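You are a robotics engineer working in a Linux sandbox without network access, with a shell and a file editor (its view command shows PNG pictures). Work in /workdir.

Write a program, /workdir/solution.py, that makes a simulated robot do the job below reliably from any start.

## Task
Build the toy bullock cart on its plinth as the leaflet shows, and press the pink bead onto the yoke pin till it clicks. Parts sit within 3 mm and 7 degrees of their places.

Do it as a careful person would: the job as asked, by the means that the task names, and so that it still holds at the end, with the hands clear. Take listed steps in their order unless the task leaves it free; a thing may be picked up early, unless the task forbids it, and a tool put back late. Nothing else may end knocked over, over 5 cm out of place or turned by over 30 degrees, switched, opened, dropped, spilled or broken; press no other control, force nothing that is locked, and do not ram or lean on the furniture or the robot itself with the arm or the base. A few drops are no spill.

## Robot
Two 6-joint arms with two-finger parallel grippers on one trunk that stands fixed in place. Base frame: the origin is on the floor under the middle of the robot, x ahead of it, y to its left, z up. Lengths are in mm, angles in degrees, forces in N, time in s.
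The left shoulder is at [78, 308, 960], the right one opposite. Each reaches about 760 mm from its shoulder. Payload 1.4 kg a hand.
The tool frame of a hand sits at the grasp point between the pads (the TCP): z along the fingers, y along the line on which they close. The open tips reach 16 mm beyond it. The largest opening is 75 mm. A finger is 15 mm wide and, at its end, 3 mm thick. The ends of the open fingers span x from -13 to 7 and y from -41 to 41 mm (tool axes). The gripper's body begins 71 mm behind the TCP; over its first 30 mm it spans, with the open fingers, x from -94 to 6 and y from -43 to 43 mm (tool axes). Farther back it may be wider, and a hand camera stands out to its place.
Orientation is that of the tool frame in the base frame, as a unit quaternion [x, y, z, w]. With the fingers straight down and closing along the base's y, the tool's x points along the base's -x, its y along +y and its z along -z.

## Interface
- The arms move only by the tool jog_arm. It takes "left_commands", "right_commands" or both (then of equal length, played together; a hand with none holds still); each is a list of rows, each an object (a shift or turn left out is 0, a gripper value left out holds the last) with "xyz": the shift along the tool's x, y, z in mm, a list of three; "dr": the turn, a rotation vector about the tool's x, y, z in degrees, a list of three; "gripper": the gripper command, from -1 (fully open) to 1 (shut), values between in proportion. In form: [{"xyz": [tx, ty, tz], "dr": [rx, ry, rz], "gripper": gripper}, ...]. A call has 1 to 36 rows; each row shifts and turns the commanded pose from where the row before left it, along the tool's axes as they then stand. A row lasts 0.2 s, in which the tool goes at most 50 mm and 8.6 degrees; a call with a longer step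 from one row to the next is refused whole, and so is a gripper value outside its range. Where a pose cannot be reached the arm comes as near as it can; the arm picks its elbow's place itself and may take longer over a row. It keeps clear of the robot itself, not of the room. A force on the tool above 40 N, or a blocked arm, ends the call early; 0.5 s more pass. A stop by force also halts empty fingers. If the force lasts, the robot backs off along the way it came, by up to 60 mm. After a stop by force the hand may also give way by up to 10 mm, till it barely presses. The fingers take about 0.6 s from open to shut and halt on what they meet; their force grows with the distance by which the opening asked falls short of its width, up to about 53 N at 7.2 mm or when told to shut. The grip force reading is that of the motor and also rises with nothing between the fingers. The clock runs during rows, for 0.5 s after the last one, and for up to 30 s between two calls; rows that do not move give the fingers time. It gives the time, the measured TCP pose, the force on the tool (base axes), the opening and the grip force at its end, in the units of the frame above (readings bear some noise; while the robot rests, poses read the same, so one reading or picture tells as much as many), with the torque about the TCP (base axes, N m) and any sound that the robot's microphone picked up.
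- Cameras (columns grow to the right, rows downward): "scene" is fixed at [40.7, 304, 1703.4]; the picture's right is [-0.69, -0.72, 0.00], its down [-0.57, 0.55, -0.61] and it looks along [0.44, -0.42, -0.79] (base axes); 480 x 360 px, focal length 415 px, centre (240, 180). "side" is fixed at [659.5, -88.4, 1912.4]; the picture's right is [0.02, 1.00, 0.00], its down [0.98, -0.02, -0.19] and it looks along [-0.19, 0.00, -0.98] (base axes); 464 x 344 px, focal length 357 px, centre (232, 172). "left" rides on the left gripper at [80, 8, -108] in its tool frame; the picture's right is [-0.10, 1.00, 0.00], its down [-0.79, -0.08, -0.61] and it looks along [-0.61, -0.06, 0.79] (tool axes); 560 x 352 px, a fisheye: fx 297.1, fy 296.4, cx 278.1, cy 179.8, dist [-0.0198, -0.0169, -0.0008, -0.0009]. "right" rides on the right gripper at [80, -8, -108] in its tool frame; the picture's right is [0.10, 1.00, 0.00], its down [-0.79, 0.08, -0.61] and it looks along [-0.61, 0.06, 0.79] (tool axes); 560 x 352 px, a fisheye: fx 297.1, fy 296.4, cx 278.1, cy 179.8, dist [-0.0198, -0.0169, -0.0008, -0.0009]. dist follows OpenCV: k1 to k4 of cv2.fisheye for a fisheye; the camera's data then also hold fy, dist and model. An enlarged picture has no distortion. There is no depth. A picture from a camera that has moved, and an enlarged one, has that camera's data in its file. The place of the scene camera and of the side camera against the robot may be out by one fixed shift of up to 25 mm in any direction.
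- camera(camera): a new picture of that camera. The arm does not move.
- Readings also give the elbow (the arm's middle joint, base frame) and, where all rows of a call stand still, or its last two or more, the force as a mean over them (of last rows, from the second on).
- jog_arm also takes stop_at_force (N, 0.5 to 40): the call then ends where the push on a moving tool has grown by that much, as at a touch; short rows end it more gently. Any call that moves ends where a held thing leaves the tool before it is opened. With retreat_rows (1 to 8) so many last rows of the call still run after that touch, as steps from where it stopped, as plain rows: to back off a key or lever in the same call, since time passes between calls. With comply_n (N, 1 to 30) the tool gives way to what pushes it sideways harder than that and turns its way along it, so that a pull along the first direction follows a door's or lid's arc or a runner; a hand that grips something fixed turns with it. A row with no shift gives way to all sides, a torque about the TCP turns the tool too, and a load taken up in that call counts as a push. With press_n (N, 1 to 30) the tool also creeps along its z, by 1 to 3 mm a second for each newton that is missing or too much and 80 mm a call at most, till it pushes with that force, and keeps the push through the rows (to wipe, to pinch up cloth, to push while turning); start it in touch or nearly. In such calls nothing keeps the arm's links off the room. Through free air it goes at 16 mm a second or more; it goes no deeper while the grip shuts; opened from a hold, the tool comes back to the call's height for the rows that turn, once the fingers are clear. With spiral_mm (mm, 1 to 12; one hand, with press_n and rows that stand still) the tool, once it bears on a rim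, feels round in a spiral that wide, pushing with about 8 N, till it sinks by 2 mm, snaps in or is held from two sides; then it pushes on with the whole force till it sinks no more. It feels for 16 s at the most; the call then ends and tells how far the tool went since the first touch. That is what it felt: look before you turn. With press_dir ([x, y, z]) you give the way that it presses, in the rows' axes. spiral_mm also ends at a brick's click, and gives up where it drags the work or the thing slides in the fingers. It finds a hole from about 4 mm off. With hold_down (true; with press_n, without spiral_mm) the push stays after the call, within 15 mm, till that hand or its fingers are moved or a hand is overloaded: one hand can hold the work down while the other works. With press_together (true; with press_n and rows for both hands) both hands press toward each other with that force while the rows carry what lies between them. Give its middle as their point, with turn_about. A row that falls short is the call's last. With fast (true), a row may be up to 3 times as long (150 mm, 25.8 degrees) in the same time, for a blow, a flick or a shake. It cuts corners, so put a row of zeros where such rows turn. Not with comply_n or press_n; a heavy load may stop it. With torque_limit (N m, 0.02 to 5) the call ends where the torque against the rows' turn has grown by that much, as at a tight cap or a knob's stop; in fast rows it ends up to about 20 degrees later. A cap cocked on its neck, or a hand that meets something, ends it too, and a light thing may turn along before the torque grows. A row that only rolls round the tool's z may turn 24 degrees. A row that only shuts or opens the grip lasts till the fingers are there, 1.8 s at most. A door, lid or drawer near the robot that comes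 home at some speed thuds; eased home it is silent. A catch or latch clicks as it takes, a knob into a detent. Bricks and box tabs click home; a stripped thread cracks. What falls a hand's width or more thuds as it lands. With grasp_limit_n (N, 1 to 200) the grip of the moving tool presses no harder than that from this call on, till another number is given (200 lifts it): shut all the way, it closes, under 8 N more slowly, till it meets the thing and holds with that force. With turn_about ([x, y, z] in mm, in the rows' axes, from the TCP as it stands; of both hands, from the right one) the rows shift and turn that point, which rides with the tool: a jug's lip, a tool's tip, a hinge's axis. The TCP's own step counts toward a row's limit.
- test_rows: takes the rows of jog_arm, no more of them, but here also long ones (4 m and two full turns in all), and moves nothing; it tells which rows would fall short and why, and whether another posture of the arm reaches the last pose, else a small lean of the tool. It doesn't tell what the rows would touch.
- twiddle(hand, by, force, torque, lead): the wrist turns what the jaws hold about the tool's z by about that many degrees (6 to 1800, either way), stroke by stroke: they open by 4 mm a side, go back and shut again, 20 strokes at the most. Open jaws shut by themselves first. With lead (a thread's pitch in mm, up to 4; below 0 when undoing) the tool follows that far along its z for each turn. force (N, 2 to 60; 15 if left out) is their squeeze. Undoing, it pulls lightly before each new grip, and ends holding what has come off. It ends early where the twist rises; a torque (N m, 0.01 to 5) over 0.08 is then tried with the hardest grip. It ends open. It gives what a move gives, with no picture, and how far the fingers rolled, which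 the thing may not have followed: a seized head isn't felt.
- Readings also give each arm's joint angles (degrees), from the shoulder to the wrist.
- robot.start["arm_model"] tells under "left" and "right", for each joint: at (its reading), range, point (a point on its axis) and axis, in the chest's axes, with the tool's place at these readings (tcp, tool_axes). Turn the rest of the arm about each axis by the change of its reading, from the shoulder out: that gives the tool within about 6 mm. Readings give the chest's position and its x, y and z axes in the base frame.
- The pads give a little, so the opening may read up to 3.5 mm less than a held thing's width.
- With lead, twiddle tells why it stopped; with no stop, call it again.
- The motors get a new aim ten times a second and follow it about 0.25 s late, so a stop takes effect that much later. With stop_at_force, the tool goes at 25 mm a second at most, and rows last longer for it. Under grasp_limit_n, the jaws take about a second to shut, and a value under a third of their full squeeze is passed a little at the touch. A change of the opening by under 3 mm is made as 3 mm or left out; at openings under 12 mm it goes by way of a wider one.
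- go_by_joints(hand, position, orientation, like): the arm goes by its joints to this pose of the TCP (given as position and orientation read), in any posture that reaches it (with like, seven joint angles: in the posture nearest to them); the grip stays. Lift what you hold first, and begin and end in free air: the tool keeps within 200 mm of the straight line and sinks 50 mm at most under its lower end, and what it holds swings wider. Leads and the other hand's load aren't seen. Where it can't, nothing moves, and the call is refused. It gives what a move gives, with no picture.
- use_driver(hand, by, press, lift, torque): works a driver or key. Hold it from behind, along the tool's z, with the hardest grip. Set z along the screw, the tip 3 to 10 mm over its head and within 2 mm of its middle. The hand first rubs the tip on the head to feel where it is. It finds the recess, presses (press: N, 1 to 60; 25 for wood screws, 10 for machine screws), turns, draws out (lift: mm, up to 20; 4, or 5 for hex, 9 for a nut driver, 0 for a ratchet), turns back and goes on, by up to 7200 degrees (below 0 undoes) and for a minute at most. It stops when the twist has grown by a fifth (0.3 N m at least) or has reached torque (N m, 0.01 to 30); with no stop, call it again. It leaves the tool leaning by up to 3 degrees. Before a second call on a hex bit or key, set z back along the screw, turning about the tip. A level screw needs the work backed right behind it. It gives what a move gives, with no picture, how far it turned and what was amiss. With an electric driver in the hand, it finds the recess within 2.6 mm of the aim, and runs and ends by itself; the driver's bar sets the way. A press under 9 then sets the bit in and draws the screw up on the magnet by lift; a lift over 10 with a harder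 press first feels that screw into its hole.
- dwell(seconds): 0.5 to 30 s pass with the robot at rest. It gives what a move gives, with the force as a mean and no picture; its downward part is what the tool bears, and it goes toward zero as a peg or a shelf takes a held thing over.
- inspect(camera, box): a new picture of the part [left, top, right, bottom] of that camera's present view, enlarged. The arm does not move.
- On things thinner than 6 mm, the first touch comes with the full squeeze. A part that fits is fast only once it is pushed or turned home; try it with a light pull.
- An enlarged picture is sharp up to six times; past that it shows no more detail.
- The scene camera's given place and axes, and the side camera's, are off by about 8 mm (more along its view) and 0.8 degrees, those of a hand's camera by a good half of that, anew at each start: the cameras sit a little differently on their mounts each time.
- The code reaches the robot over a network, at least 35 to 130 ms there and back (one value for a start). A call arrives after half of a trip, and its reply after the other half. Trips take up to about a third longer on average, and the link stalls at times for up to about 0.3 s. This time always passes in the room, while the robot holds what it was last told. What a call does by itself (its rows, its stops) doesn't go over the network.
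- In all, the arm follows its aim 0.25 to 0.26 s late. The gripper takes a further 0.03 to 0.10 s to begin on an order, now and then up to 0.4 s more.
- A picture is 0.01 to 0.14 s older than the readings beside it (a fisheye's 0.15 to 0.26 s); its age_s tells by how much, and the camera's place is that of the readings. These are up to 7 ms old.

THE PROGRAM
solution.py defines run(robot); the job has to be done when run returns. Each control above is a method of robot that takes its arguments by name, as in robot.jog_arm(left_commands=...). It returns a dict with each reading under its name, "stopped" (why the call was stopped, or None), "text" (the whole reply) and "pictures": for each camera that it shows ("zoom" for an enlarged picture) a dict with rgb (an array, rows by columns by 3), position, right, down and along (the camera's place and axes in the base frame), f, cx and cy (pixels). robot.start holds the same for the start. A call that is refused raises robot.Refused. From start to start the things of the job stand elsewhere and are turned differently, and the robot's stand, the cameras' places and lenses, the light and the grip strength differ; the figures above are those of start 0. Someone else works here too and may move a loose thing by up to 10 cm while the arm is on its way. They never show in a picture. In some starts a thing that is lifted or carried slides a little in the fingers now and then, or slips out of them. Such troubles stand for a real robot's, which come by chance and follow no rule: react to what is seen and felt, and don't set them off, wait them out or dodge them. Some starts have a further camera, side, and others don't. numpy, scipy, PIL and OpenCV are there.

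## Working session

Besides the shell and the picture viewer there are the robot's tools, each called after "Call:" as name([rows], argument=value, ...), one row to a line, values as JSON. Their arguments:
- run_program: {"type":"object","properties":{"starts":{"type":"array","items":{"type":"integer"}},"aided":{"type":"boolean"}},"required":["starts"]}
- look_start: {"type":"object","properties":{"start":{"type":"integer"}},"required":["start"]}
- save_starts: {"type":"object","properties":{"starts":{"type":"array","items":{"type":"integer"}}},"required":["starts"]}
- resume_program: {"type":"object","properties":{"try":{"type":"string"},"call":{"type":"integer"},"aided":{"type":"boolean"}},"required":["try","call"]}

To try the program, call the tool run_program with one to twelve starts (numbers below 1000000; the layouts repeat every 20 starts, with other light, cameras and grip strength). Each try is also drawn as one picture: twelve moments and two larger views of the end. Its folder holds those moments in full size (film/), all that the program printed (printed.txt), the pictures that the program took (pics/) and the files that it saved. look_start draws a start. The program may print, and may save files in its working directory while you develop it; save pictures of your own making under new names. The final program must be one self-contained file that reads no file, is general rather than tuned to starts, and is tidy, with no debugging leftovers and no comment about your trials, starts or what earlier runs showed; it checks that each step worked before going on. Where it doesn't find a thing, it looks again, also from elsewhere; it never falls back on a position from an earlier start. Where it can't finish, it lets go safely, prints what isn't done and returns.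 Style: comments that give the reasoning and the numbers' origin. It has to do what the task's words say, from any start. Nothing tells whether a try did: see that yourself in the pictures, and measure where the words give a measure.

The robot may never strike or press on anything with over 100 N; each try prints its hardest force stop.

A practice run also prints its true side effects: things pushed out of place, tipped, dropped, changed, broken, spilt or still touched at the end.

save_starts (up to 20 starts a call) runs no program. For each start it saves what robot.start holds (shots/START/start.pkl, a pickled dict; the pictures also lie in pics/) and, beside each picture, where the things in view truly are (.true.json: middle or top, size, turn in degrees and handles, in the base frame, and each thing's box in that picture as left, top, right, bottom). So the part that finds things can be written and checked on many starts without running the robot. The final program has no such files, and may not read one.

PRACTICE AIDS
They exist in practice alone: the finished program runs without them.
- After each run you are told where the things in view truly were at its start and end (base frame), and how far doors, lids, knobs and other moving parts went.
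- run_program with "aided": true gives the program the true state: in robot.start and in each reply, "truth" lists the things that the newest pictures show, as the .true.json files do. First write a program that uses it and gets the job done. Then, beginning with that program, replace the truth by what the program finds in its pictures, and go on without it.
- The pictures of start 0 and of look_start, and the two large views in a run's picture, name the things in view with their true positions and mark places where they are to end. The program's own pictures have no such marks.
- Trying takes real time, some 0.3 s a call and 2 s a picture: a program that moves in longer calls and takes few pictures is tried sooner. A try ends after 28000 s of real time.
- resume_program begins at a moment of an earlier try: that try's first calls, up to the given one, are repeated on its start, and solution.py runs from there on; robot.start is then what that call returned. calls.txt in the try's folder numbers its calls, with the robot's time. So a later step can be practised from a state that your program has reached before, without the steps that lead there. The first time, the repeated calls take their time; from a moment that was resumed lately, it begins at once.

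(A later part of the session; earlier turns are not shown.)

```bash
cd /workdir && cat src/i_job.py
```

```text
# ---------------------------------------------------------------- picking and fitting

PRESSING = 12       # how much an upright tool matters for a push fit: leaning by 20 degrees it gives 22 N, by 40 only 12 N


def near_fingers(hand, part):
    """Points that a picture of the part at the fingertips has to hold."""
    points, tips = carry(part.pose(), part.shape.extremes), carry(hand.pose(), 10 * Z)
    return np.vstack([points[np.linalg.norm(points - tips, axis=1) < 110], around(tips, 45)])


class Fitting:
    """One go at fitting a held part, while the camera of its hand and that of the other hand watch from two sides."""

    def __init__(self, fitter, hand, station, copy):
        self.fitter, self.hand, self.station, self.copy = fitter, hand, station, copy
        self.part, self.watcher, self.sights, self.pressed = hand.held, None, [], False

    def tool(self, gap):
        """The tool's pose with the part's tips that far before the mouths."""
        station = self.station
        return shift((station.depth + gap) * station.way_out()) @ station.pose() @ self.copy @ inverse(self.part.local)

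    def tips(self):
        return carry(self.part.local @ inverse(self.copy), self.station.tips)

    def course(self, station, height, aside=0):
        """The points of the tool to steer by, where they are with the part that high in a station, and the way out."""
        points = (self.station.lane or self.station).tips
        return (carry(self.part.local @ inverse(self.copy), points), carry(station.pose(), points + height * Z) + aside,
                station.way_out())

    def height(self):
        return self.station.miss(self.part)[:, 2].max()

    def gap(self):
        return self.station.miss(self.part)[:, 2].min() - self.station.depth

    def inside(self):
        """Whether the part is in so far that it would stay. It is then never pulled out again: if it is tilted,
        it locks in its hole and takes the cart along."""
        station = self.station
        return self.pressed or (-8 < self.height() < 0.58 * station.depth and station.aside(self.part) < 4 + station.play)

    def doubt(self):
        """The covariance of the tips against their base, along the station's axes."""
        axes, tips = self.station.pose()[:3, :3], carry(self.hand.pose(), self.tips())
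        return np.mean([axes.T @ self.part.doubt(self.station.base, tip) @ axes for tip in tips], 0)

    def doubt_across(self):
        return np.sqrt(np.linalg.eigvalsh(self.doubt()[:2, :2])[-1])

    def scene(self):
        """What the pictures have to hold: the part, and enough of the base to tell where the mouths are."""
        middle, base = self.station.mouths().mean(0), self.station.base
        points = carry(base.pose(), base.shape.points[::5])
        return np.vstack([points[np.linalg.norm(points - middle, axis=1) < 100], around(middle, 45), near_fingers(self.hand, self.part)])

    def watch(self, *cameras):
        """Looks through these cameras, or through both."""
        seen, base = {}, self.station.base
        for camera in cameras or [self.hand.camera] + [self.watcher] * (self.watcher is not None):
            before = self.station.miss(self.part)  # DEV
            for thing, support in self.fitter.look(camera, self.scene(), self.part, base).support.items():
                seen[thing] = max(support, seen.get(thing, 0))
            log('   miss', self.station.miss(self.part).round(2).tolist(), 'was', before.round(1).tolist(), (rotvec(self.station.misfit(self.part)) / DEG).round(1), 'sd', np.sqrt(np.diag(self.doubt())).round(2))
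        for thing in base, self.part:
            if not cameras and seen.get(thing, 1) < World.FAIR - 0.05:
                thing.checked = thing is self.hand.held
                raise Trouble(f'the {thing.name} is not where it should be')

    def post_watcher(self):
        """Brings the other camera to where it will tell most about the tips, once they are just before the mouths."""
        fitter, world, hand, station = self.fitter, self.fitter.world, self.hand, self.station
        things, real, home = [self.part, station.base, *hand.fingers], world.remember(), self.tool(-station.depth)

        def judge(camera):
            world.foresee(camera.preview(points), things)
            return 14 * self.doubt_across() + 4 * np.sqrt(self.doubt()[2, 2])

        postures = [joints for joints in hand.joints_for(np.array([self.tool(6), home, home @ shift(-BACK_OFF * Z)]))
                    if np.all(np.isfinite(joints))] + [hand.joints]
        hand.stand(postures[0], hand.width)
        hand.wander(10)
        points = self.scene()
        world.foresee(hand.camera.preview(points), things)
        ranked = fitter.rank_views([fitter.other(hand)], station.mouths().mean(0) + 5 * station.way_out(), (240, 310, 390, 480), 32,
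                                   judge, self.sights, postures)
        world.restore(real)
        camera = fitter.take_view(ranked, self.sights)
        log('   views', len(ranked), [(round(r[0], 1), r[3].round(2).tolist()) for r in ranked[:3]], 'took', camera and self.sights[-1].round(2))
        if camera is not None:
            self.watcher = camera
            self.watch(camera)

    def approach(self):
        """After a long way the hand may be 20 mm off, so it first stops where the part and the fingertips have that room."""
        fitter, hand, gaps = self.fitter, self.hand, np.array([25, 37, 50, 65])
        postures = hand.joints_for(np.array([self.tool(gap) for gap in gaps]))
        centres, radii = fitter.balls(hand, np.nan_to_num(postures), hand.width)
        rooms = Room(fitter.world, self.part).gaps(centres[:, radii < 6], radii[radii < 6], 20)
        rooms += np.minimum(body_gaps(centres, radii) - 10, 0)
        log('   rooms', rooms.round(1), hand.strain(postures).round(1))
        fitter.travel(hand, postures[np.argmin(np.minimum(hand.strain(postures), 99) + gaps / 8 - rooms)])
        self.part.loosen(1, 0.3)
        self.watch(self.hand.camera)
        self.post_watcher()

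    def line_up(self, aside):
        """Brings the tips before the mouths, till a look finds no more than a small correction to be made."""
        hand, station = self.hand, self.station
        for count in range(7):
            if Room(self.fitter.world, self.part).crowding(self.tool(-station.depth)[None], [hand.width], station.lift(), 7)[0] == np.inf:
                raise Trouble(f'there is no room for the hand as the {self.part.name} sits in it')
            if self.gap() > 17 or station.tilt(self.part) > (2.2 + 0.7 * count) * DEG:
                # With all joints at work it may stray by 4 mm.
                hand.slide(*[self.tool(self.gap() - 5)] * int(self.gap() > 30), self.tool(13), pace=0.3)
                hand.trim(*self.course(station, station.depth, aside), 7, 1.5)
            else:
                moved = hand.trim(*self.course(station, station.depth, aside), 5, 0.6 if station.lane is None else 1.2)
                if moved < 2.5 + 1.5 * count:
                    return
                if moved == np.inf:
                    self.back_out()
            self.watch()
            if self.doubt_across() > 0.65 and len(self.sights) < 2:
                self.post_watcher()
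        raise Trouble(f'the {self.part.name} can not be lined up')

    def back_out(self):
        hand, way, gap = self.hand, self.station.way_out(), self.gap()
        if gap < -3:
            hand.withdraw((9 - gap) * way, 0.2)
        else:
            hand.back_off(self.tips(), way, max(7 - gap, 4))
        self.fitter.shaken(hand)

    def wiggle(self, force, sideways):
        """Pushes the part in lightly, with a growing push all round and a twist to and fro."""
        axes, angles = self.station.pose()[:3, :3], np.arange(18) * 60 * DEG
        sizes = np.linspace(0.45, 1, len(angles)) * sideways
        sizes[[0, -1]] = 0
        pushes = np.c_[sizes * np.cos(angles), sizes * np.sin(angles), np.full(len(angles), -force)]
        twists = np.outer(100 * sizes * np.sin(0.75 * angles) * (not self.part.kind.round), Z)
        self.hand.bear(self.tips().mean(0), np.c_[pushes @ axes.T, twists @ axes.T])
        log('   wiggled', self.station.miss(self.part).round(2).tolist())

    def feel_in(self):
        """Whether the part has begun to go in. Held up on the rim, it feels about; if it then shows right in the mouth,
        it does so once more, and harder."""
        station, part = self.station, self.part
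        for force in (1.5, 2.6):
            if self.height() > station.depth - 0.55 * min(station.depth, 11):
                self.wiggle(force, 2.6 if part.name == 'bullock' else 1.7)
            self.fitter.shaken(self.hand, pushed=True)
            if self.gap() < -1.5:
                self.watch()
                if station.engages(part) or self.inside():
                    return True
            if self.gap() > -1.5 or station.aside(part) > 1.5:
                break
        return False

    def enter(self):
        """Gets the tips into the mouths. After two misses the pictures are taken to be a little off, and it aims aside."""
        hand, station = self.hand, self.station
        for misses, offset in enumerate([(0, 0), (0, 0), (0, 1), (0, -1), (1, 0), (-1, 0)]):
            aside = 1.2 * station.pose()[:3, :2] @ np.linalg.eigh(self.doubt()[:2, :2])[1] @ offset
            self.line_up(aside)
            hand.stab(*self.course(station, station.depth, aside), min(station.depth + 2, 11))
            log('   stabbed', station.miss(self.part).round(2).tolist(), 'lag', ((hand.aim - hand.joints) / DEG).round(1))
            if self.feel_in():
                return
            self.back_out()
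            self.watch()
            if misses % 2 == 0:
                self.post_watcher()
        raise Trouble(f'the {self.part.name} does not go in')

    def seat(self):
        """Takes a part that has begun to go in home, or so near that its weight does the rest."""
        hand, station = self.hand, self.station
        falls = station.way_out()[2]
        for count, force in enumerate((0, 0, 2, 3.5)[int(falls > 0.5) + int(self.height() < 3.5):]):
            if station.miss(self.part)[:, 2].mean() < 1.5 + falls * (0.8 + 0.5 * count) + 2 * self.part.must_click:
                break
            if force:       # the arm gives by about 4 mm a newton
                self.wiggle(force + min(self.height(), 8) / 4, 0.7 + force / 2)
            else:
                hand.slide(*[self.tool(self.gap() + 3)] * count, self.tool(-station.depth - 2), pace=GENTLY, free=False)
                log('   slid', station.miss(self.part).round(2).tolist(), 'lag', ((hand.aim - hand.joints) / DEG).round(1))
            self.fitter.shaken(hand, pushed=True)
            self.watch()

    def follow_lane(self):
        """Takes a wheel home along its lane, by 17 mm at a time and setting it straight before each push.
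        At the end it aims beyond its place, and farther with each try."""
        hand, part, lane = self.hand, self.part, self.station.lane

        def tool(height):
            return lane.base.pose() @ lane.local_for(part, height) @ inverse(part.local)

        for count in range(7):
            height = self.height()
            if height < 1.1 + 0.15 * count:
                break
            log('   lane', lane.miss(part).round(1).tolist(), 'tilt %.1f' % (lane.tilt(part) / DEG))
            if lane.tilt(part) > 1.5 * DEG:
                hand.slide(tool(height), pace=0.3, free=False)
            hand.trim(*self.course(lane, min(self.height(), lane.depth + 2))[:2], tolerance=1.4)
            log('   lane', lane.miss(part).round(1).tolist(), 'tilt %.1f' % (lane.tilt(part) / DEG))
            hand.slide(tool(max(height - 17, -1.5 - count / 2)), pace=GENTLY, free=False)
            log('   slid', self.station.miss(self.part).round(2).tolist(), 'lane', lane.miss(self.part).round(1).tolist(), 'lag', ((hand.aim - hand.joints) / DEG).round(1))
            self.fitter.shaken(hand, pushed=True)
            self.watch()

    def press_home(self):
        """Presses ever harder, within the 6 to 30 N that push fits need, till there is a click. The robot ends the call
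        where the wrist gives by 20 degrees; a push that leans a little toward the tool's own direction puts that off."""
        hand, self.pressed = self.hand, True
        way = unit(0.35 * hand.pose()[:3, 2] - self.station.way_out())
        try:
            for force in (11, 14, 17, 20, 24, 29, 34):
                if self.part.must_click:
                    hand.bear(self.tips()[0], [np.r_[force * way, 0, 0, 0]])
                    log('   pressed', force, self.station.miss(self.part).round(2).tolist(), self.part.must_click)
            hand.relax()
        except Trouble:
            if hand.held is None:
                raise
        self.fitter.shaken(hand)
        if self.part.must_click:
            raise Trouble(f'the {self.part.name} does not click')

    def let_go(self):
        station, part, height = self.station, self.part, max(self.height(), 0)
        self.fitter.release(self.hand, station.base)
        self.fitter.shaken(self.hand)
        fall = height * station.way_out()[2] / 2
        station.assume(part, height - fall, 1 + fall)
        self.watch()
        part.checked = station.engages(part) if part.must_click else station.holds(part)
        if not part.checked:
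            raise Trouble(f'the {part.name} does not sit right')

    def run(self, begun=False):
        """Fits the part, or only takes it home if it has begun to go in. From the side the wrist is too soft
        to press; a part that has to click is then left on its pin, to be taken anew from above."""
        log('fit', self.part.name, 'at', self.station.pose()[:3, 3].round(), 'z', self.tool(0)[:3, 2].round(2), 'q', (self.hand.joints_for(self.tool(0)) / DEG).round())
        if not begun:
            self.approach()
        try:
            if not begun:
                self.enter()
            elif not self.part.must_click:
                self.post_watcher()
            if self.part.must_click and (begun or angle_between(self.hand.pose()[:3, 2], -Z) < 25 * DEG):
                self.press_home()
            elif self.station.lane is not None:
                self.follow_lane()
            else:
                self.seat()
            if not self.inside():
                raise Trouble(f'the {self.part.name} does not go home')
        except Trouble:
            if self.hand.held is not None and self.inside():
                self.let_go()
            elif self.hand.held is not None:
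                self.hand.withdraw(max(20 - self.gap(), 10) * self.station.way_out(), 0.2)
                self.fitter.shaken(self.hand)
            raise
        self.let_go()


class Fitter(Robot):
    """Takes parts from where they lie to where they are wanted."""

    def __init__(self, robot):
        super().__init__(robot)
        self.fitted = {}        # station: part
< truncated lines 283-485 >
...             self.lift(hand)
                if route.pivot is not None and not part.kind.round:
                    self.see_roll(hand, route.pivot)
                    if goals is not None and route.goals is not goals:      # only now can the rest of the way be planned
                        continue
            station, copy = route.put(hand)
            if station.depth:
                Fitting(self, hand, station, copy).run()
            else:
                self.put_down(hand, station, copy)
            if goals is None or (station in goals and not part.must_click):
                return station
        raise Trouble(f'the {part.name} got no nearer to its place')


# ---------------------------------------------------------------- the job

def leaflet_steps(world):
    """The parts in the leaflet's order, each with its places."""
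    plinth, bed, sides = world.plinth, world.bed, (1, -1)

    def pair(x):
        return [(x, 0, 0), (-x, 0, 0)]

    def on_deck(xs, ys):
        return [Station(bed, shift(x, y, DECK), 9) for x in xs for y in ys]

    def on_axle(side):
        """A wheel hangs so low that its rim would catch the plinth's side. So from there on it is held high,
        which rocks the bed by half of what its pegs allow. Askew by over 3 degrees it locks, so it is steered
        by two points of its axis."""
        local = along(side * Y, (0, side * (BOLSTER + HUB + 0.5), AXLE_Z))
        lane = Station(plinth, on_posts @ turn(X, side * 3 * DEG) @ local, 28, [-HUB * Z, 28 * Z])
        return Station(bed, local, 40, [-HUB * Z], 0.8, lane)

    stakes, on_posts = np.multiply(STAKE_Y, sides), shift(BED_X, 0, POST_TOP)
    return [('bullock', [Station(plinth, shift(POCKET_X, side * POCKET_Y, POCKET_FLOOR), SLAB - POCKET_FLOOR, pair(34), 0.7)
                         for side in sides]),
            ('bed', [Station(plinth, on_posts, 8.7, pair(PEG_X))]),
            ('wheel', [on_axle(side) for side in sides]),
            ('linchpin', [Station(bed, shift(0, side * PIN_Y, AXLE_Z + 4.87), 11) for side in sides]),
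            ('driver', on_deck([RIDER_X], [0])),
            ('churn', on_deck([-RIDER_X], [0])),
            ('yellow stake', on_deck([0], stakes)),
            ('red stake', on_deck([STAKE_X, -STAKE_X], stakes)),
            ('rail', [Station(bed, shift(0, y, DECK + STAKE_TOP), 12.2, pair(STAKE_X)) for y in stakes]),
            ('yoke', [Station(bed, shift(YOKE_X, 0, POLE_TOP) @ turn(Z, 90 * DEG), 16.6, pair(20), drop=2.5)]),
            ('bead', [Station(bed, shift(YOKE_X, 0, 15), 10, [(0, 0, 0)])])]


class Job(Fitter):
    PATIENCE = 7        # tries at one step
    # While the second of each pair is in its place on that side of the cart, the first can't have left its own.
    HELD_BY = {'bed': 'wheel', 'wheel': 'linchpin', 'yellow stake': 'rail', 'red stake': 'rail', 'yoke': 'bead'}

    def __init__(self, robot):
        super().__init__(robot)
        self.steps, self.plinth_ready, self.failures = leaflet_steps(self.world), False, collections.Counter()
        for name, stations in self.steps:
            for part in self.world.named(name):
                part.seats = [(station.base, station.local) for station in stations]

    def loose_parts(self):
        return [part for part in self.world.parts if part not in self.world.racked]

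    def survey(self):
        world = self.world
        self.search([world.left_tray, world.right_tray, world.plinth] + self.loose_parts())
        for thing in [world.left_tray, world.right_tray] + self.loose_parts() + [world.plinth]:
            self.locate(thing)

    def plinth_places(self):
        """The plinth's own pose, and others near the table's edge in which it is clear of the trays. Each has a cost:
        for the move, for tight room, and for loose parts that would have to be cleared away."""
        world, yaws = self.world, turn(Z, np.arange(-180, 180, 5) * DEG)
        x, y, k = (grid.ravel() for grid in np.meshgrid((0, 12, 25, 45), np.arange(-180, 240, 5), np.arange(len(yaws))))
        edge = world.table.shape.points[:, 0].min() + abs(yaws[k, 0, :2]) @ PLINTH_HALF
        poses = world.table.pose() @ shift(np.c_[edge + x, y, 0 * x]) @ yaws[k]
        rims = np.vstack([carry(thing.pose(), thing.shape.points[::3]) for thing in (world.left_tray, world.right_tray)])
        gaps = outside_cart(carry(inverse(poses), rims[abs(rims[:, 2] - TABLE_TOP - 8) < 4])).min(1)
        costs = 3 + 12 * np.exp(-gaps / 6)
        order = np.argsort(costs + x / 15)
        order = order[gaps[order] > 4]
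        order = order[np.unique((k // 3 + 100 * (y // 30))[order], return_index=True)[1]]      # the best of each neighbourhood
        poses, costs = np.vstack([world.plinth.pose()[None], poses[order]]), np.r_[0, costs[order]]
        for part in self.loose_parts():
            costs += 3 * (outside_cart(carry(inverse(poses) @ part.pose(), part.shape.extremes)).min(1) < 14)
        return poses, costs

    def choose_plinth_place(self):
        """The plinth is loose, and mostly stands where the arms reach it only at full stretch. This imagines the whole
        job done at each of its places, and returns the one where that is easiest; None if that is where it stands."""
        world, hands = self.world, self.hands
        places, costs = self.plinth_places()
        world.plinth_stops, real = places[1::len(places) // 40 + 1], world.remember()
        work = [(world.plinth, Station(None, world.plinth.pose()))] + [
            pair for name, stations in self.steps for pair in zip(world.named(name), stations)]
        picks = [Route(world, hands, part, [], 14).table(Station(None, part.pose(), 12), True).min(-1) for part, _ in work]
        bead, pin = work[-1]
        work, picks = work + [(bead, Station(pin.base, pin.local, upright=PRESSING))], picks + [np.zeros(picks[-1].shape)]
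        world.scenery = [world.plinth]
        for (part, station), pick in zip(work, picks):
            route = Route(world, hands, part, [], 5)
            tools, copies = (station.pose() @ route.grasps.tools).reshape(-1, 4, 4), route.grasps.tools.shape[1]
            tools, grasps = tools[tools[:, 2, 2] < 0.1], np.flatnonzero(tools[:, 2, 2] < 0.1) // copies
            crowding = route.room.crowding(tools, route.opening(route.grasps.widths[grasps], station), station.lift())
            moves, best = places @ inverse(world.plinth.pose()), np.full(len(places), 25.0)
            for hand, own in zip(hands, pick):
                # A loose part can be put down and taken anew in any other way.
                anew = np.inf if part in world.racked else Route.REGRASP + (3 if np.isfinite(own).any() else 12)
                totals = crowding + route.grasps.costs[grasps] / 2 + np.minimum(own[grasps], anew)
                order = np.argsort(totals)[:np.sum(totals < 25)]
                order = order[np.unique(np.round(3 * tools[order, :3, 1:3]), axis=0, return_index=True)[1]]     # one for each direction
                best = np.minimum(best, (totals[order] + awkwardness(hand, moves[:, None] @ tools[order], (
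                    moves[:, :3, :3] @ station.lift())[:, None], station.upright)).min(1, initial=np.inf))
            best[0] *= part is not world.plinth
            costs += best + best ** 2 / 20      # one hard step is worse than several that are a little awkward
            if part is not world.plinth:
                part.parent, part.local = station.base, station.local
                world.scenery.append(part)
        world.restore(real)
        log('plinth to', places[costs.argmin()][:3, 3].round(), (rotvec(places[costs.argmin()]) / DEG).round(), 'cost %.0f stay %.0f of %d' % (costs.min(), costs[0], len(costs)))
        return places[costs.argmin()] if costs.argmin() else None

    def place_plinth(self):
        world = self.world
        self.survey()
        place = self.choose_plinth_place()
        world.plinth_place = world.plinth.pose() if place is None else place
        for part in self.loose_parts():
            if outside_cart(carry(inverse(world.plinth_place) @ part.pose(), part.shape.extremes)).min() < 14:
                self.bring(part, None)
        if place is not None:
            self.bring(world.plinth, [Station(None, place)])
        self.plinth_ready = True

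    def add_part(self, name, stations):
        free = [station for station in stations if station not in self.fitted]
        parts = [part for part in self.world.named(name) if part not in self.fitted.values()]
        # What is in hand or half fitted comes first; of racked parts the nearest, which frees the way to the others.
        # After repeated failures another one has its turn.
        parts.sort(key=lambda part: (part.parent not in self.hands + [free[0].base], len(part.grips) // 3, part.middle()[0]))
        part = parts[0]
        self.locate(free[0].base)
        self.locate(part)
        there = [station for station in free if part.parent not in self.hands and station.holds(part)]
        station = there[0] if there else self.bring(part, free)
        part.hand_over(station.base)
        self.fitted[station] = part
        print(f'A {name} is in its place.')

    def audit(self):
        """Looks the cart over from near by. A part that two views fail to show in its place, and none does, counts as
        loose again. Returns whether there is no such part."""
        world, unsure, misses, sights = self.world, dict(self.fitted), collections.Counter(), []
        self.locate(world.plinth)
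        while unsure and len(sights) < 5:
            parts = list(unsure.values())
            points = np.vstack([around(part.middle(), min(part.shape.reach, 60) + 20) for part in parts])
            camera = self.view(parts, points, (250, 320), 42, sights)
            if camera is None:
                break
            self.shaken(camera.hand)
            for station, part in unsure.items():
                station.assume(part, 0.5, 1.5)
            support = self.look(camera, points, world.plinth, *parts).support
            if support.get(world.plinth, 1) < World.FAIR:
                world.plinth.checked = False
                self.locate(world.plinth)
                continue
            for station, part in list(unsure.items()):
                if support.get(part, 0) > part.good - 0.1 and station.holds(part):
                    del unsure[station]
                elif part in support:
                    log('   unsure', part.name, round(support[part], 2), station.miss(part).round(1).tolist(), round(station.tilt(part) / DEG))
                    misses[part] += 1
        self.unseen.clear()
        firm = {(part.name, side) for station, part in self.fitted.items() if station not in unsure
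                for side in (0, np.sign(station.local[1, 3]))}
        amiss = {station: part for station, part in unsure.items()
                 if misses[part] > 1 and (self.HELD_BY.get(part.name), np.sign(station.local[1, 3])) not in firm}
        for station, part in amiss.items():
            log('TROUBLE', 'audit', part.name)
            part.checked = False
            part.jolt(4)
            del self.fitted[station]
        return not amiss

    def free_hands(self, let_go):
        """Gets both hands into free air; a held part is put down if so wanted."""
        for hand in self.hands:
            if hand.held is not None:
                hand.withdraw(15 * Z)
                hand.held.jolt(1)
            elif Room(self.world).arm_gaps(hand, hand.joints[None], [hand.width])[0] < 8:
                hand.grip(np.clip(hand.width + 9, 13, OPEN))
                hand.withdraw(-BACK_OFF * hand.pose()[:3, 2])
        for hand in self.hands:
            if hand.held is not None and let_go:
                self.bring(hand.held, None)

    def next_step(self):
        if not self.plinth_ready:
            return 'plinth', self.place_plinth
        for name, stations in self.steps:
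            if not all(station in self.fitted for station in stations):
                return name, lambda: self.add_part(name, stations)
        return 'check', self.audit

    def build(self):
        """Does the first step that isn't done, till the finished cart has passed its check. After a failure the cart
        is checked, too, and every second time the part is taken anew."""
        failed = False
        while True:
            name, step = self.next_step()
            try:
                if failed:
                    failed = False
                    self.world.doubt_all()
                    self.free_hands(self.failures[name] % 2 == 0)
                    if self.fitted and not self.audit():
                        continue
                checkpoint(self)
                passed = step()
                if passed:
                    return
                if name == 'check':
                    raise Trouble('not all parts are seen in their places')
                self.failures[name] = max(0, self.failures[name] - 2)
                for station, part in self.fitted.items():
                    if not station.holds(part) or self.unseen[part] > 2:
                        raise Trouble(f'the {part.name} seems to have left its place')
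            except Exception as trouble:        # also errors of calculation, as from a picture with next to nothing in it
                log('TROUBLE', trouble if isinstance(trouble, Trouble) else __import__('traceback').format_exc())
                self.failures[name], failed = self.failures[name] + 1, True
                if self.failures[name] >= self.PATIENCE:
                    raise Trouble(trouble)
                print(f'Trying the {name} again, because {trouble}.')

    def undone(self):
        return [name for name, stations in self.steps for station in stations if station not in self.fitted]

    def stand_clear(self):
        """Puts down what is held and takes both hands away. Where that fails, a hand lets go just above what lies under it."""
        for last_resort in (False, False, True):
            try:
                for hand in self.hands:
                    if last_resort and hand.held is not None:
                        points = carry(hand.held.pose(), hand.held.shape.extremes)
                        hand.withdraw((3 - (points[:, 2] - self.world.ground(points)).min()) * Z, GENTLY)
                        self.release(hand, None)
                self.free_hands(True)
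                for hand in self.hands:
                    self.park(hand)
                return
            except Exception as trouble:
                print(f'The hands are not clear yet, because {trouble}.')


def run(robot):
    job = Job(robot)
    try:
        job.build()
        print('The cart is built, and the bead has clicked.')
    except Trouble as trouble:
        print(f'Gave up, because {trouble}. Not done: {", ".join(job.undone()) or "the last check"}.')
    job.stand_clear()


def log(*words):
    print(*words)


def checkpoint(job):
    pass
```

```bash
cd /workdir && sed -n 280,490p src/i_job.py
```

```text
    def __init__(self, robot):
        super().__init__(robot)
        self.fitted = {}        # station: part

    def shaken(self, hand, pushed=False):
        """After a touch, the hand may have bent, the part slid in it and the plinth shifted. While it is pushed on,
        the bed rocks on its posts by up to 7 degrees."""
        hand.wander(30)
        if hand.held is not None:
            hand.held.loosen(1.5, 0.5)
        self.world.plinth.jolt(0.6)
        for station, part in self.fitted.items():
            station.assume(part, np.clip(station.misfit(part)[2, 3], 0, 3) if part.name == 'wheel' else 0, 0.5)
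        if self.world.bed in self.fitted.values():
            self.world.bed.loosen(np.array([3.5 if pushed else 1, 0, 0]), 0, about=np.zeros(3))

    def choose_grasp(self, part, goals):
        """The route, hand, width and grasp. Where room is tight, the fingers open less, or take the part to a better
        place first."""
        loose, options = part.parent is None, []
        rest = Station(None, part.pose(), 0 if loose else 12, upright=PRESSING if part.must_click and not loose else 1)
        for spare, makeshift, drawback in ((14, False, 0), (8, False, 1.5), (9, True, 3.5))[:2 + (len(part.kind.makeshifts) > 0)]:
            if all(cost > 2 + drawback for cost, _ in options):
                route = Route(self.world, self.hands, part, None if makeshift else goals, spare, makeshift)
                choice = route.pick(rest)
                options += [(choice[0] + drawback, (route, *choice[1:]))] if choice else []
        if not options:
            part.checked = False
            raise Trouble(f'there is no way to take the {part.name} to its place')
        log('   tightness', [round(option[0], 1) for option in options])
        return min(options, key=lambda option: option[0])[1]

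    def reach_for(self, part, goals):
        """Chooses a grasp that leads to one of the goals, and brings the open hand before it."""
        for _ in range(4):
            self.locate(part)
            route, hand, width, grasp = self.choose_grasp(part, goals)
            tool = part.pose() @ grasp
            log('pick', part.name, hand.name, 'cost %.1f' % route.cost, 'direct' if route.next in route.goals else 'via', 'w %.1f' % width, 'at', tool[:3, 3].round(), 'z', tool[:3, 2].round(2), 'grasp', grasp[:3, 3].round(), 'q', (hand.joints_for(tool) / DEG).round())
            # The fingers open wider than planned where that leaves them more room.
            openings = np.minimum(route.opening(width) + np.arange(0, 13, 4), OPEN)
            costs = Room(self.world).crowding(np.tile(tool, (4, 1, 1)), openings, np.zeros(3), 5) - 0.02 * openings
            log('   opening', openings[costs.argmin()] - route.opening(width), costs.round(2))
            self.travel(hand, hand.joints_for(tool @ shift(-BACK_OFF * Z)), openings[costs.argmin()])
            part.jolt(0.5)
            if self.spot(hand.camera, part, np.vstack([near_fingers(hand, part), around(tool[:3, 3], 50)])):
                copies = part.kind.copies[part.kind.alike] @ grasp
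                changes = inverse(tool) @ part.pose() @ copies
                best = np.argmax(np.trace(changes, axis1=1, axis2=2))
                if np.linalg.norm(changes[best, :3, 3]) < 16 and np.linalg.norm(rotvec(changes[best])) < 12 * DEG:
                    return hand, route, width, copies[best]
            elif part.parent is not None:
                part.parent.checked = False
        raise Trouble(f'the {part.name} does not stay where it is seen')

    def grasp(self, part, goals):
        """Grasps a part in a way that leads to one of its goals. Returns the hand and the route."""
        hand, route, width, grasp = self.reach_for(part, goals)
        part.grips.append((hand, grasp))

        def tool(gap=0):
            return part.pose() @ grasp @ shift(-gap * Z)

        def miss():
            return (inverse(hand.pose()) @ tool())[:3, 3]

        part.checked = False
        aside = int(np.linalg.norm(miss()[:2]) > 3)
        hand.slide(*[tool(0.8 * BACK_OFF)] * aside, tool(11), tool(2), pace=[0.5] * (1 + aside) + [GENTLY])
        for count in range(4):
            part.jolt(0.3)
            seen = self.look(hand.camera, near_fingers(hand, part), part).support.get(part, 0)
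            if seen < World.FAIR - 0.05 or np.linalg.norm(miss()) > 17:        # to follow it then would only drag it on
                raise Trouble(f'the {part.name} is not between the fingers')
            moved = hand.trim(np.zeros((1, 3)), tool()[None, :3, 3])
            if np.linalg.norm(miss()) < 3.5 + 0.3 * count:
                if moved < 6 or moved == np.inf or count >= 2:
                    break
            elif count < 3:     # a fingertip stands on something: it is lifted, lined up and set down anew
                tips, way = np.array([12 * Z]), -hand.pose()[:3, 2]
                hand.back_off(tips, way, 6)
                hand.trim(tips, carry(tool(3), tips), way, 6, 1)
                hand.stab(tips, carry(tool(3), tips), way, 3)
        else:
            raise Trouble(f'the fingers do not get round the {part.name}')
        aside = miss()[1]
        log('  grasp error', miss().round(1), (rotvec(inverse(hand.pose()) @ tool()) / DEG).round(1))
        hand.grip(0)
        log('  width', hand.width)
        if not (max(width - 4.5, 0.5) if route.pivot is None else 3) < hand.width < width + 2.5:         # the pads give by up to 3.5 mm
            raise Trouble(f'the fingers closed to {hand.width:.0f} mm on the {part.name}, not to {width:.0f} mm')
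        part.hand_over(hand)
        part.local, part.checked, hand.held = shift(-aside * Y) @ part.local, True, part
        part.loosen(3, np.array([0.8, 1, 0.8]))
        return hand, route

    def lift(self, hand):
        """Lifts what is held. A light part comes up by 28 of the 35 mm asked, and the arm reads 2 to 4 N. One that stands
        on a tray, but not in a hole made for it, may stick there; it then takes the tray along, which shows as 7 N."""
        world, part, start = self.world, hand.held, hand.pose()
        foot, upright = part.pose()[:3, 3], part.kind.round and part.pose()[2, 2] > 0.5
        hand.slide(shift(35 * Z) @ start, pace=0.3, free=False)
        for tray in world.left_tray, world.right_tray:
            spot = carry(inverse(tray.pose()), foot)
            astray = np.all(abs(spot[:2]) < TRAY_HALF) and all(np.linalg.norm(home[:3, 3] - spot) > 9 for _, home in part.homes)
            if upright and astray and hand.load > 4.5 and (hand.pose() - start)[2, 3] < 28.5:
                hand.slide(start, pace=0.3, free=False)
                self.release(hand, None)
                part.checked = False
                self.prise(hand, part, tray)
                raise Trouble(f'the {part.name} stuck in the tray')

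    def prise(self, hand, part, tray):
        """One finger goes behind the part and the other down beside the tray. Their squeeze tips the part over its
        shoulder, which levers the peg out. If the nearest edge has been of no use twice, another one has its turn."""
        radius, options = part.shape.points[:, 0].max(), []

        def spot():
            return carry(inverse(tray.pose()), part.pose()[:3, 3]) * (1, 1, 0)

        def span(way):
            return TRAY_HALF @ abs(way[:2]) - spot() @ way + radius

        def tool(way, side, gap):
            """Leaning by 18 degrees, one fingertip is 6 mm over the tray and the other 8 mm under its top."""
            lean = turn(np.cross(Z, way), 18 * DEG)[:3, :3]
            middle = spot() + (span(way) / 2 - radius) * way - Z
            return tray.pose() @ frame(lean @ np.c_[np.cross(side * way, -Z), side * way, -Z], middle) @ shift(-(16 + gap) * Z)

        def look(jolt):
            part.loosen(4 * jolt, jolt)
            tray.jolt(jolt)
            self.look(hand.camera, around(hand.pose()[:3, 3], 70), part, tray)

        look(2)
        for way in -X, -Y, Y, X:
            if span(way) + 18 < OPEN:
                costs = Room(self.world, part).costs([hand], np.array([tool(way, side, 0) for side in (1, -1)]),
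                                                     np.full(2, span(way) + 18), Station(None, part.pose()), graze=4)[0]
                options += [(way, (1, -1)[costs.argmin()])] * int(costs.min() < np.inf)
        if not options:
            return
        way, side = options[(len(part.grips) - 1) // 2 % len(options)]
        log('   prise', way, side, span(way), len(options))
        self.travel(hand, hand.joints_for(tool(way, side, BACK_OFF)), span(way) + 18)
        for gap, pace in (18, 0.3), (2, GENTLY):
            look(0.5)
            hand.slide(tool(way, side, gap), pace=pace, free=False)
        look(0.5)
        hand.trim(np.zeros((1, 3)), tool(way, side, 0)[None, :3, 3], tolerance=1.2)
        for opening in span(way) - np.array([2, 8, 15, 22, 22, -18]):      # in steps, lest the part be flung
            hand.grip(max(opening, 13))
            look(2)
        hand.withdraw(-BACK_OFF * hand.pose()[:3, 2])

    def see_roll(self, hand, pivot):
        """A bar or a base that is pinched aslant may stay so, or roll till its faces lie on the pads."""
        world, part = self.world, hand.held
        period, sliding = (np.pi, 2.5) if part.name == 'bullock' else (np.pi / 2, 0.7)
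        tilt = (np.arctan2(part.local[1, 2], part.local[1, 1]) + (period - np.pi) / 2) % period - period / 2
        picture, before, tries = hand.camera.zoom(near_fingers(hand, part)), world.remember(), []
        for roll in np.linspace(0, tilt, int(abs(tilt) / (8 * DEG)) + 2):
            part.local = shift(pivot) @ turn(part.local[:3, 0], roll) @ shift(-pivot) @ part.local
            part.loosen(3, sliding)
            tries.append((self.read(picture, part).support.get(part, 0), world.remember()))
            log('   roll', round(roll / DEG), 'of', round(tilt / DEG), round(tries[-1][0], 2), 'left', round(np.arctan2(part.local[1, 2], part.local[1, 1]) / DEG, 1))
            world.restore(before)
        world.restore(max(tries, key=lambda one: one[0])[1])

    def put_down(self, hand, station, copy):
        part = hand.held

        def tool(gap):
            return shift(gap * Z) @ station.pose() @ copy @ inverse(part.local)

        log('put', part.name, 'at', station.pose()[:3, 3].round(), 'up', station.pose()[:3, 2].round(2), 'z', tool(0)[:3, 2].round(2))
        self.travel(hand, hand.joints_for(tool(25)))
        self.look(hand.camera, around(part.middle(), min(part.shape.reach + 80, 150)), part)
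        hand.slide(tool(7), tool(-2), pace=(0.3, GENTLY), free=False)
        self.release(hand, None)
        part.put(None, self.world.settle(part.shape, station.pose() @ copy), 0.1, 0.1)
        part.jolt(1.5)
        self.spot(hand.camera, part, around(part.middle(), min(part.shape.reach + 40, 150)))

    def release(self, hand, base):
        """Opens the fingers as far as there is room for, and draws them back."""
        part, hand.held = hand.held, None
        part.hand_over(base)
        openings = np.clip(hand.width + np.array([20, 14, 9, 6]), 13, OPEN)
        gaps = Room(self.world, part).arm_gaps(hand, np.tile(hand.joints, (4, 1)), openings)
        hand.grip(openings[np.argmax(np.minimum(gaps, (2.5, 2.5, 2.5, 0)))])      # the least only where more would touch
        hand.withdraw(-BACK_OFF * hand.pose()[:3, 2])

    def bring(self, part, goals):
        """Takes a part to one of the goals, if need be by way of other places, and returns that goal.
        With no goals, any place that is out of the way will do."""
        for _ in range(6):
            if part.parent in self.hands:
                hand, route = part.parent, Route(self.world, self.hands, part, goals, 14)
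            else:
                begun = [goal for goal in goals or [] if goal.depth and part in self.world.scenery and goal.engages(part)]
                hand, route = self.grasp(part, begun or goals)
                if begun and (part.must_click or begun[0].engages(part)):
                    Fitting(self, hand, begun[0], begun[0].copy_for(part)).run(begun=True)
                    return begun[0]
                self.lift(hand)
                if route.pivot is not None and not part.kind.round:
                    self.see_roll(hand, route.pivot)
                    if goals is not None and route.goals is not goals:      # only now can the rest of the way be planned
                        continue
            station, copy = route.put(hand)
```

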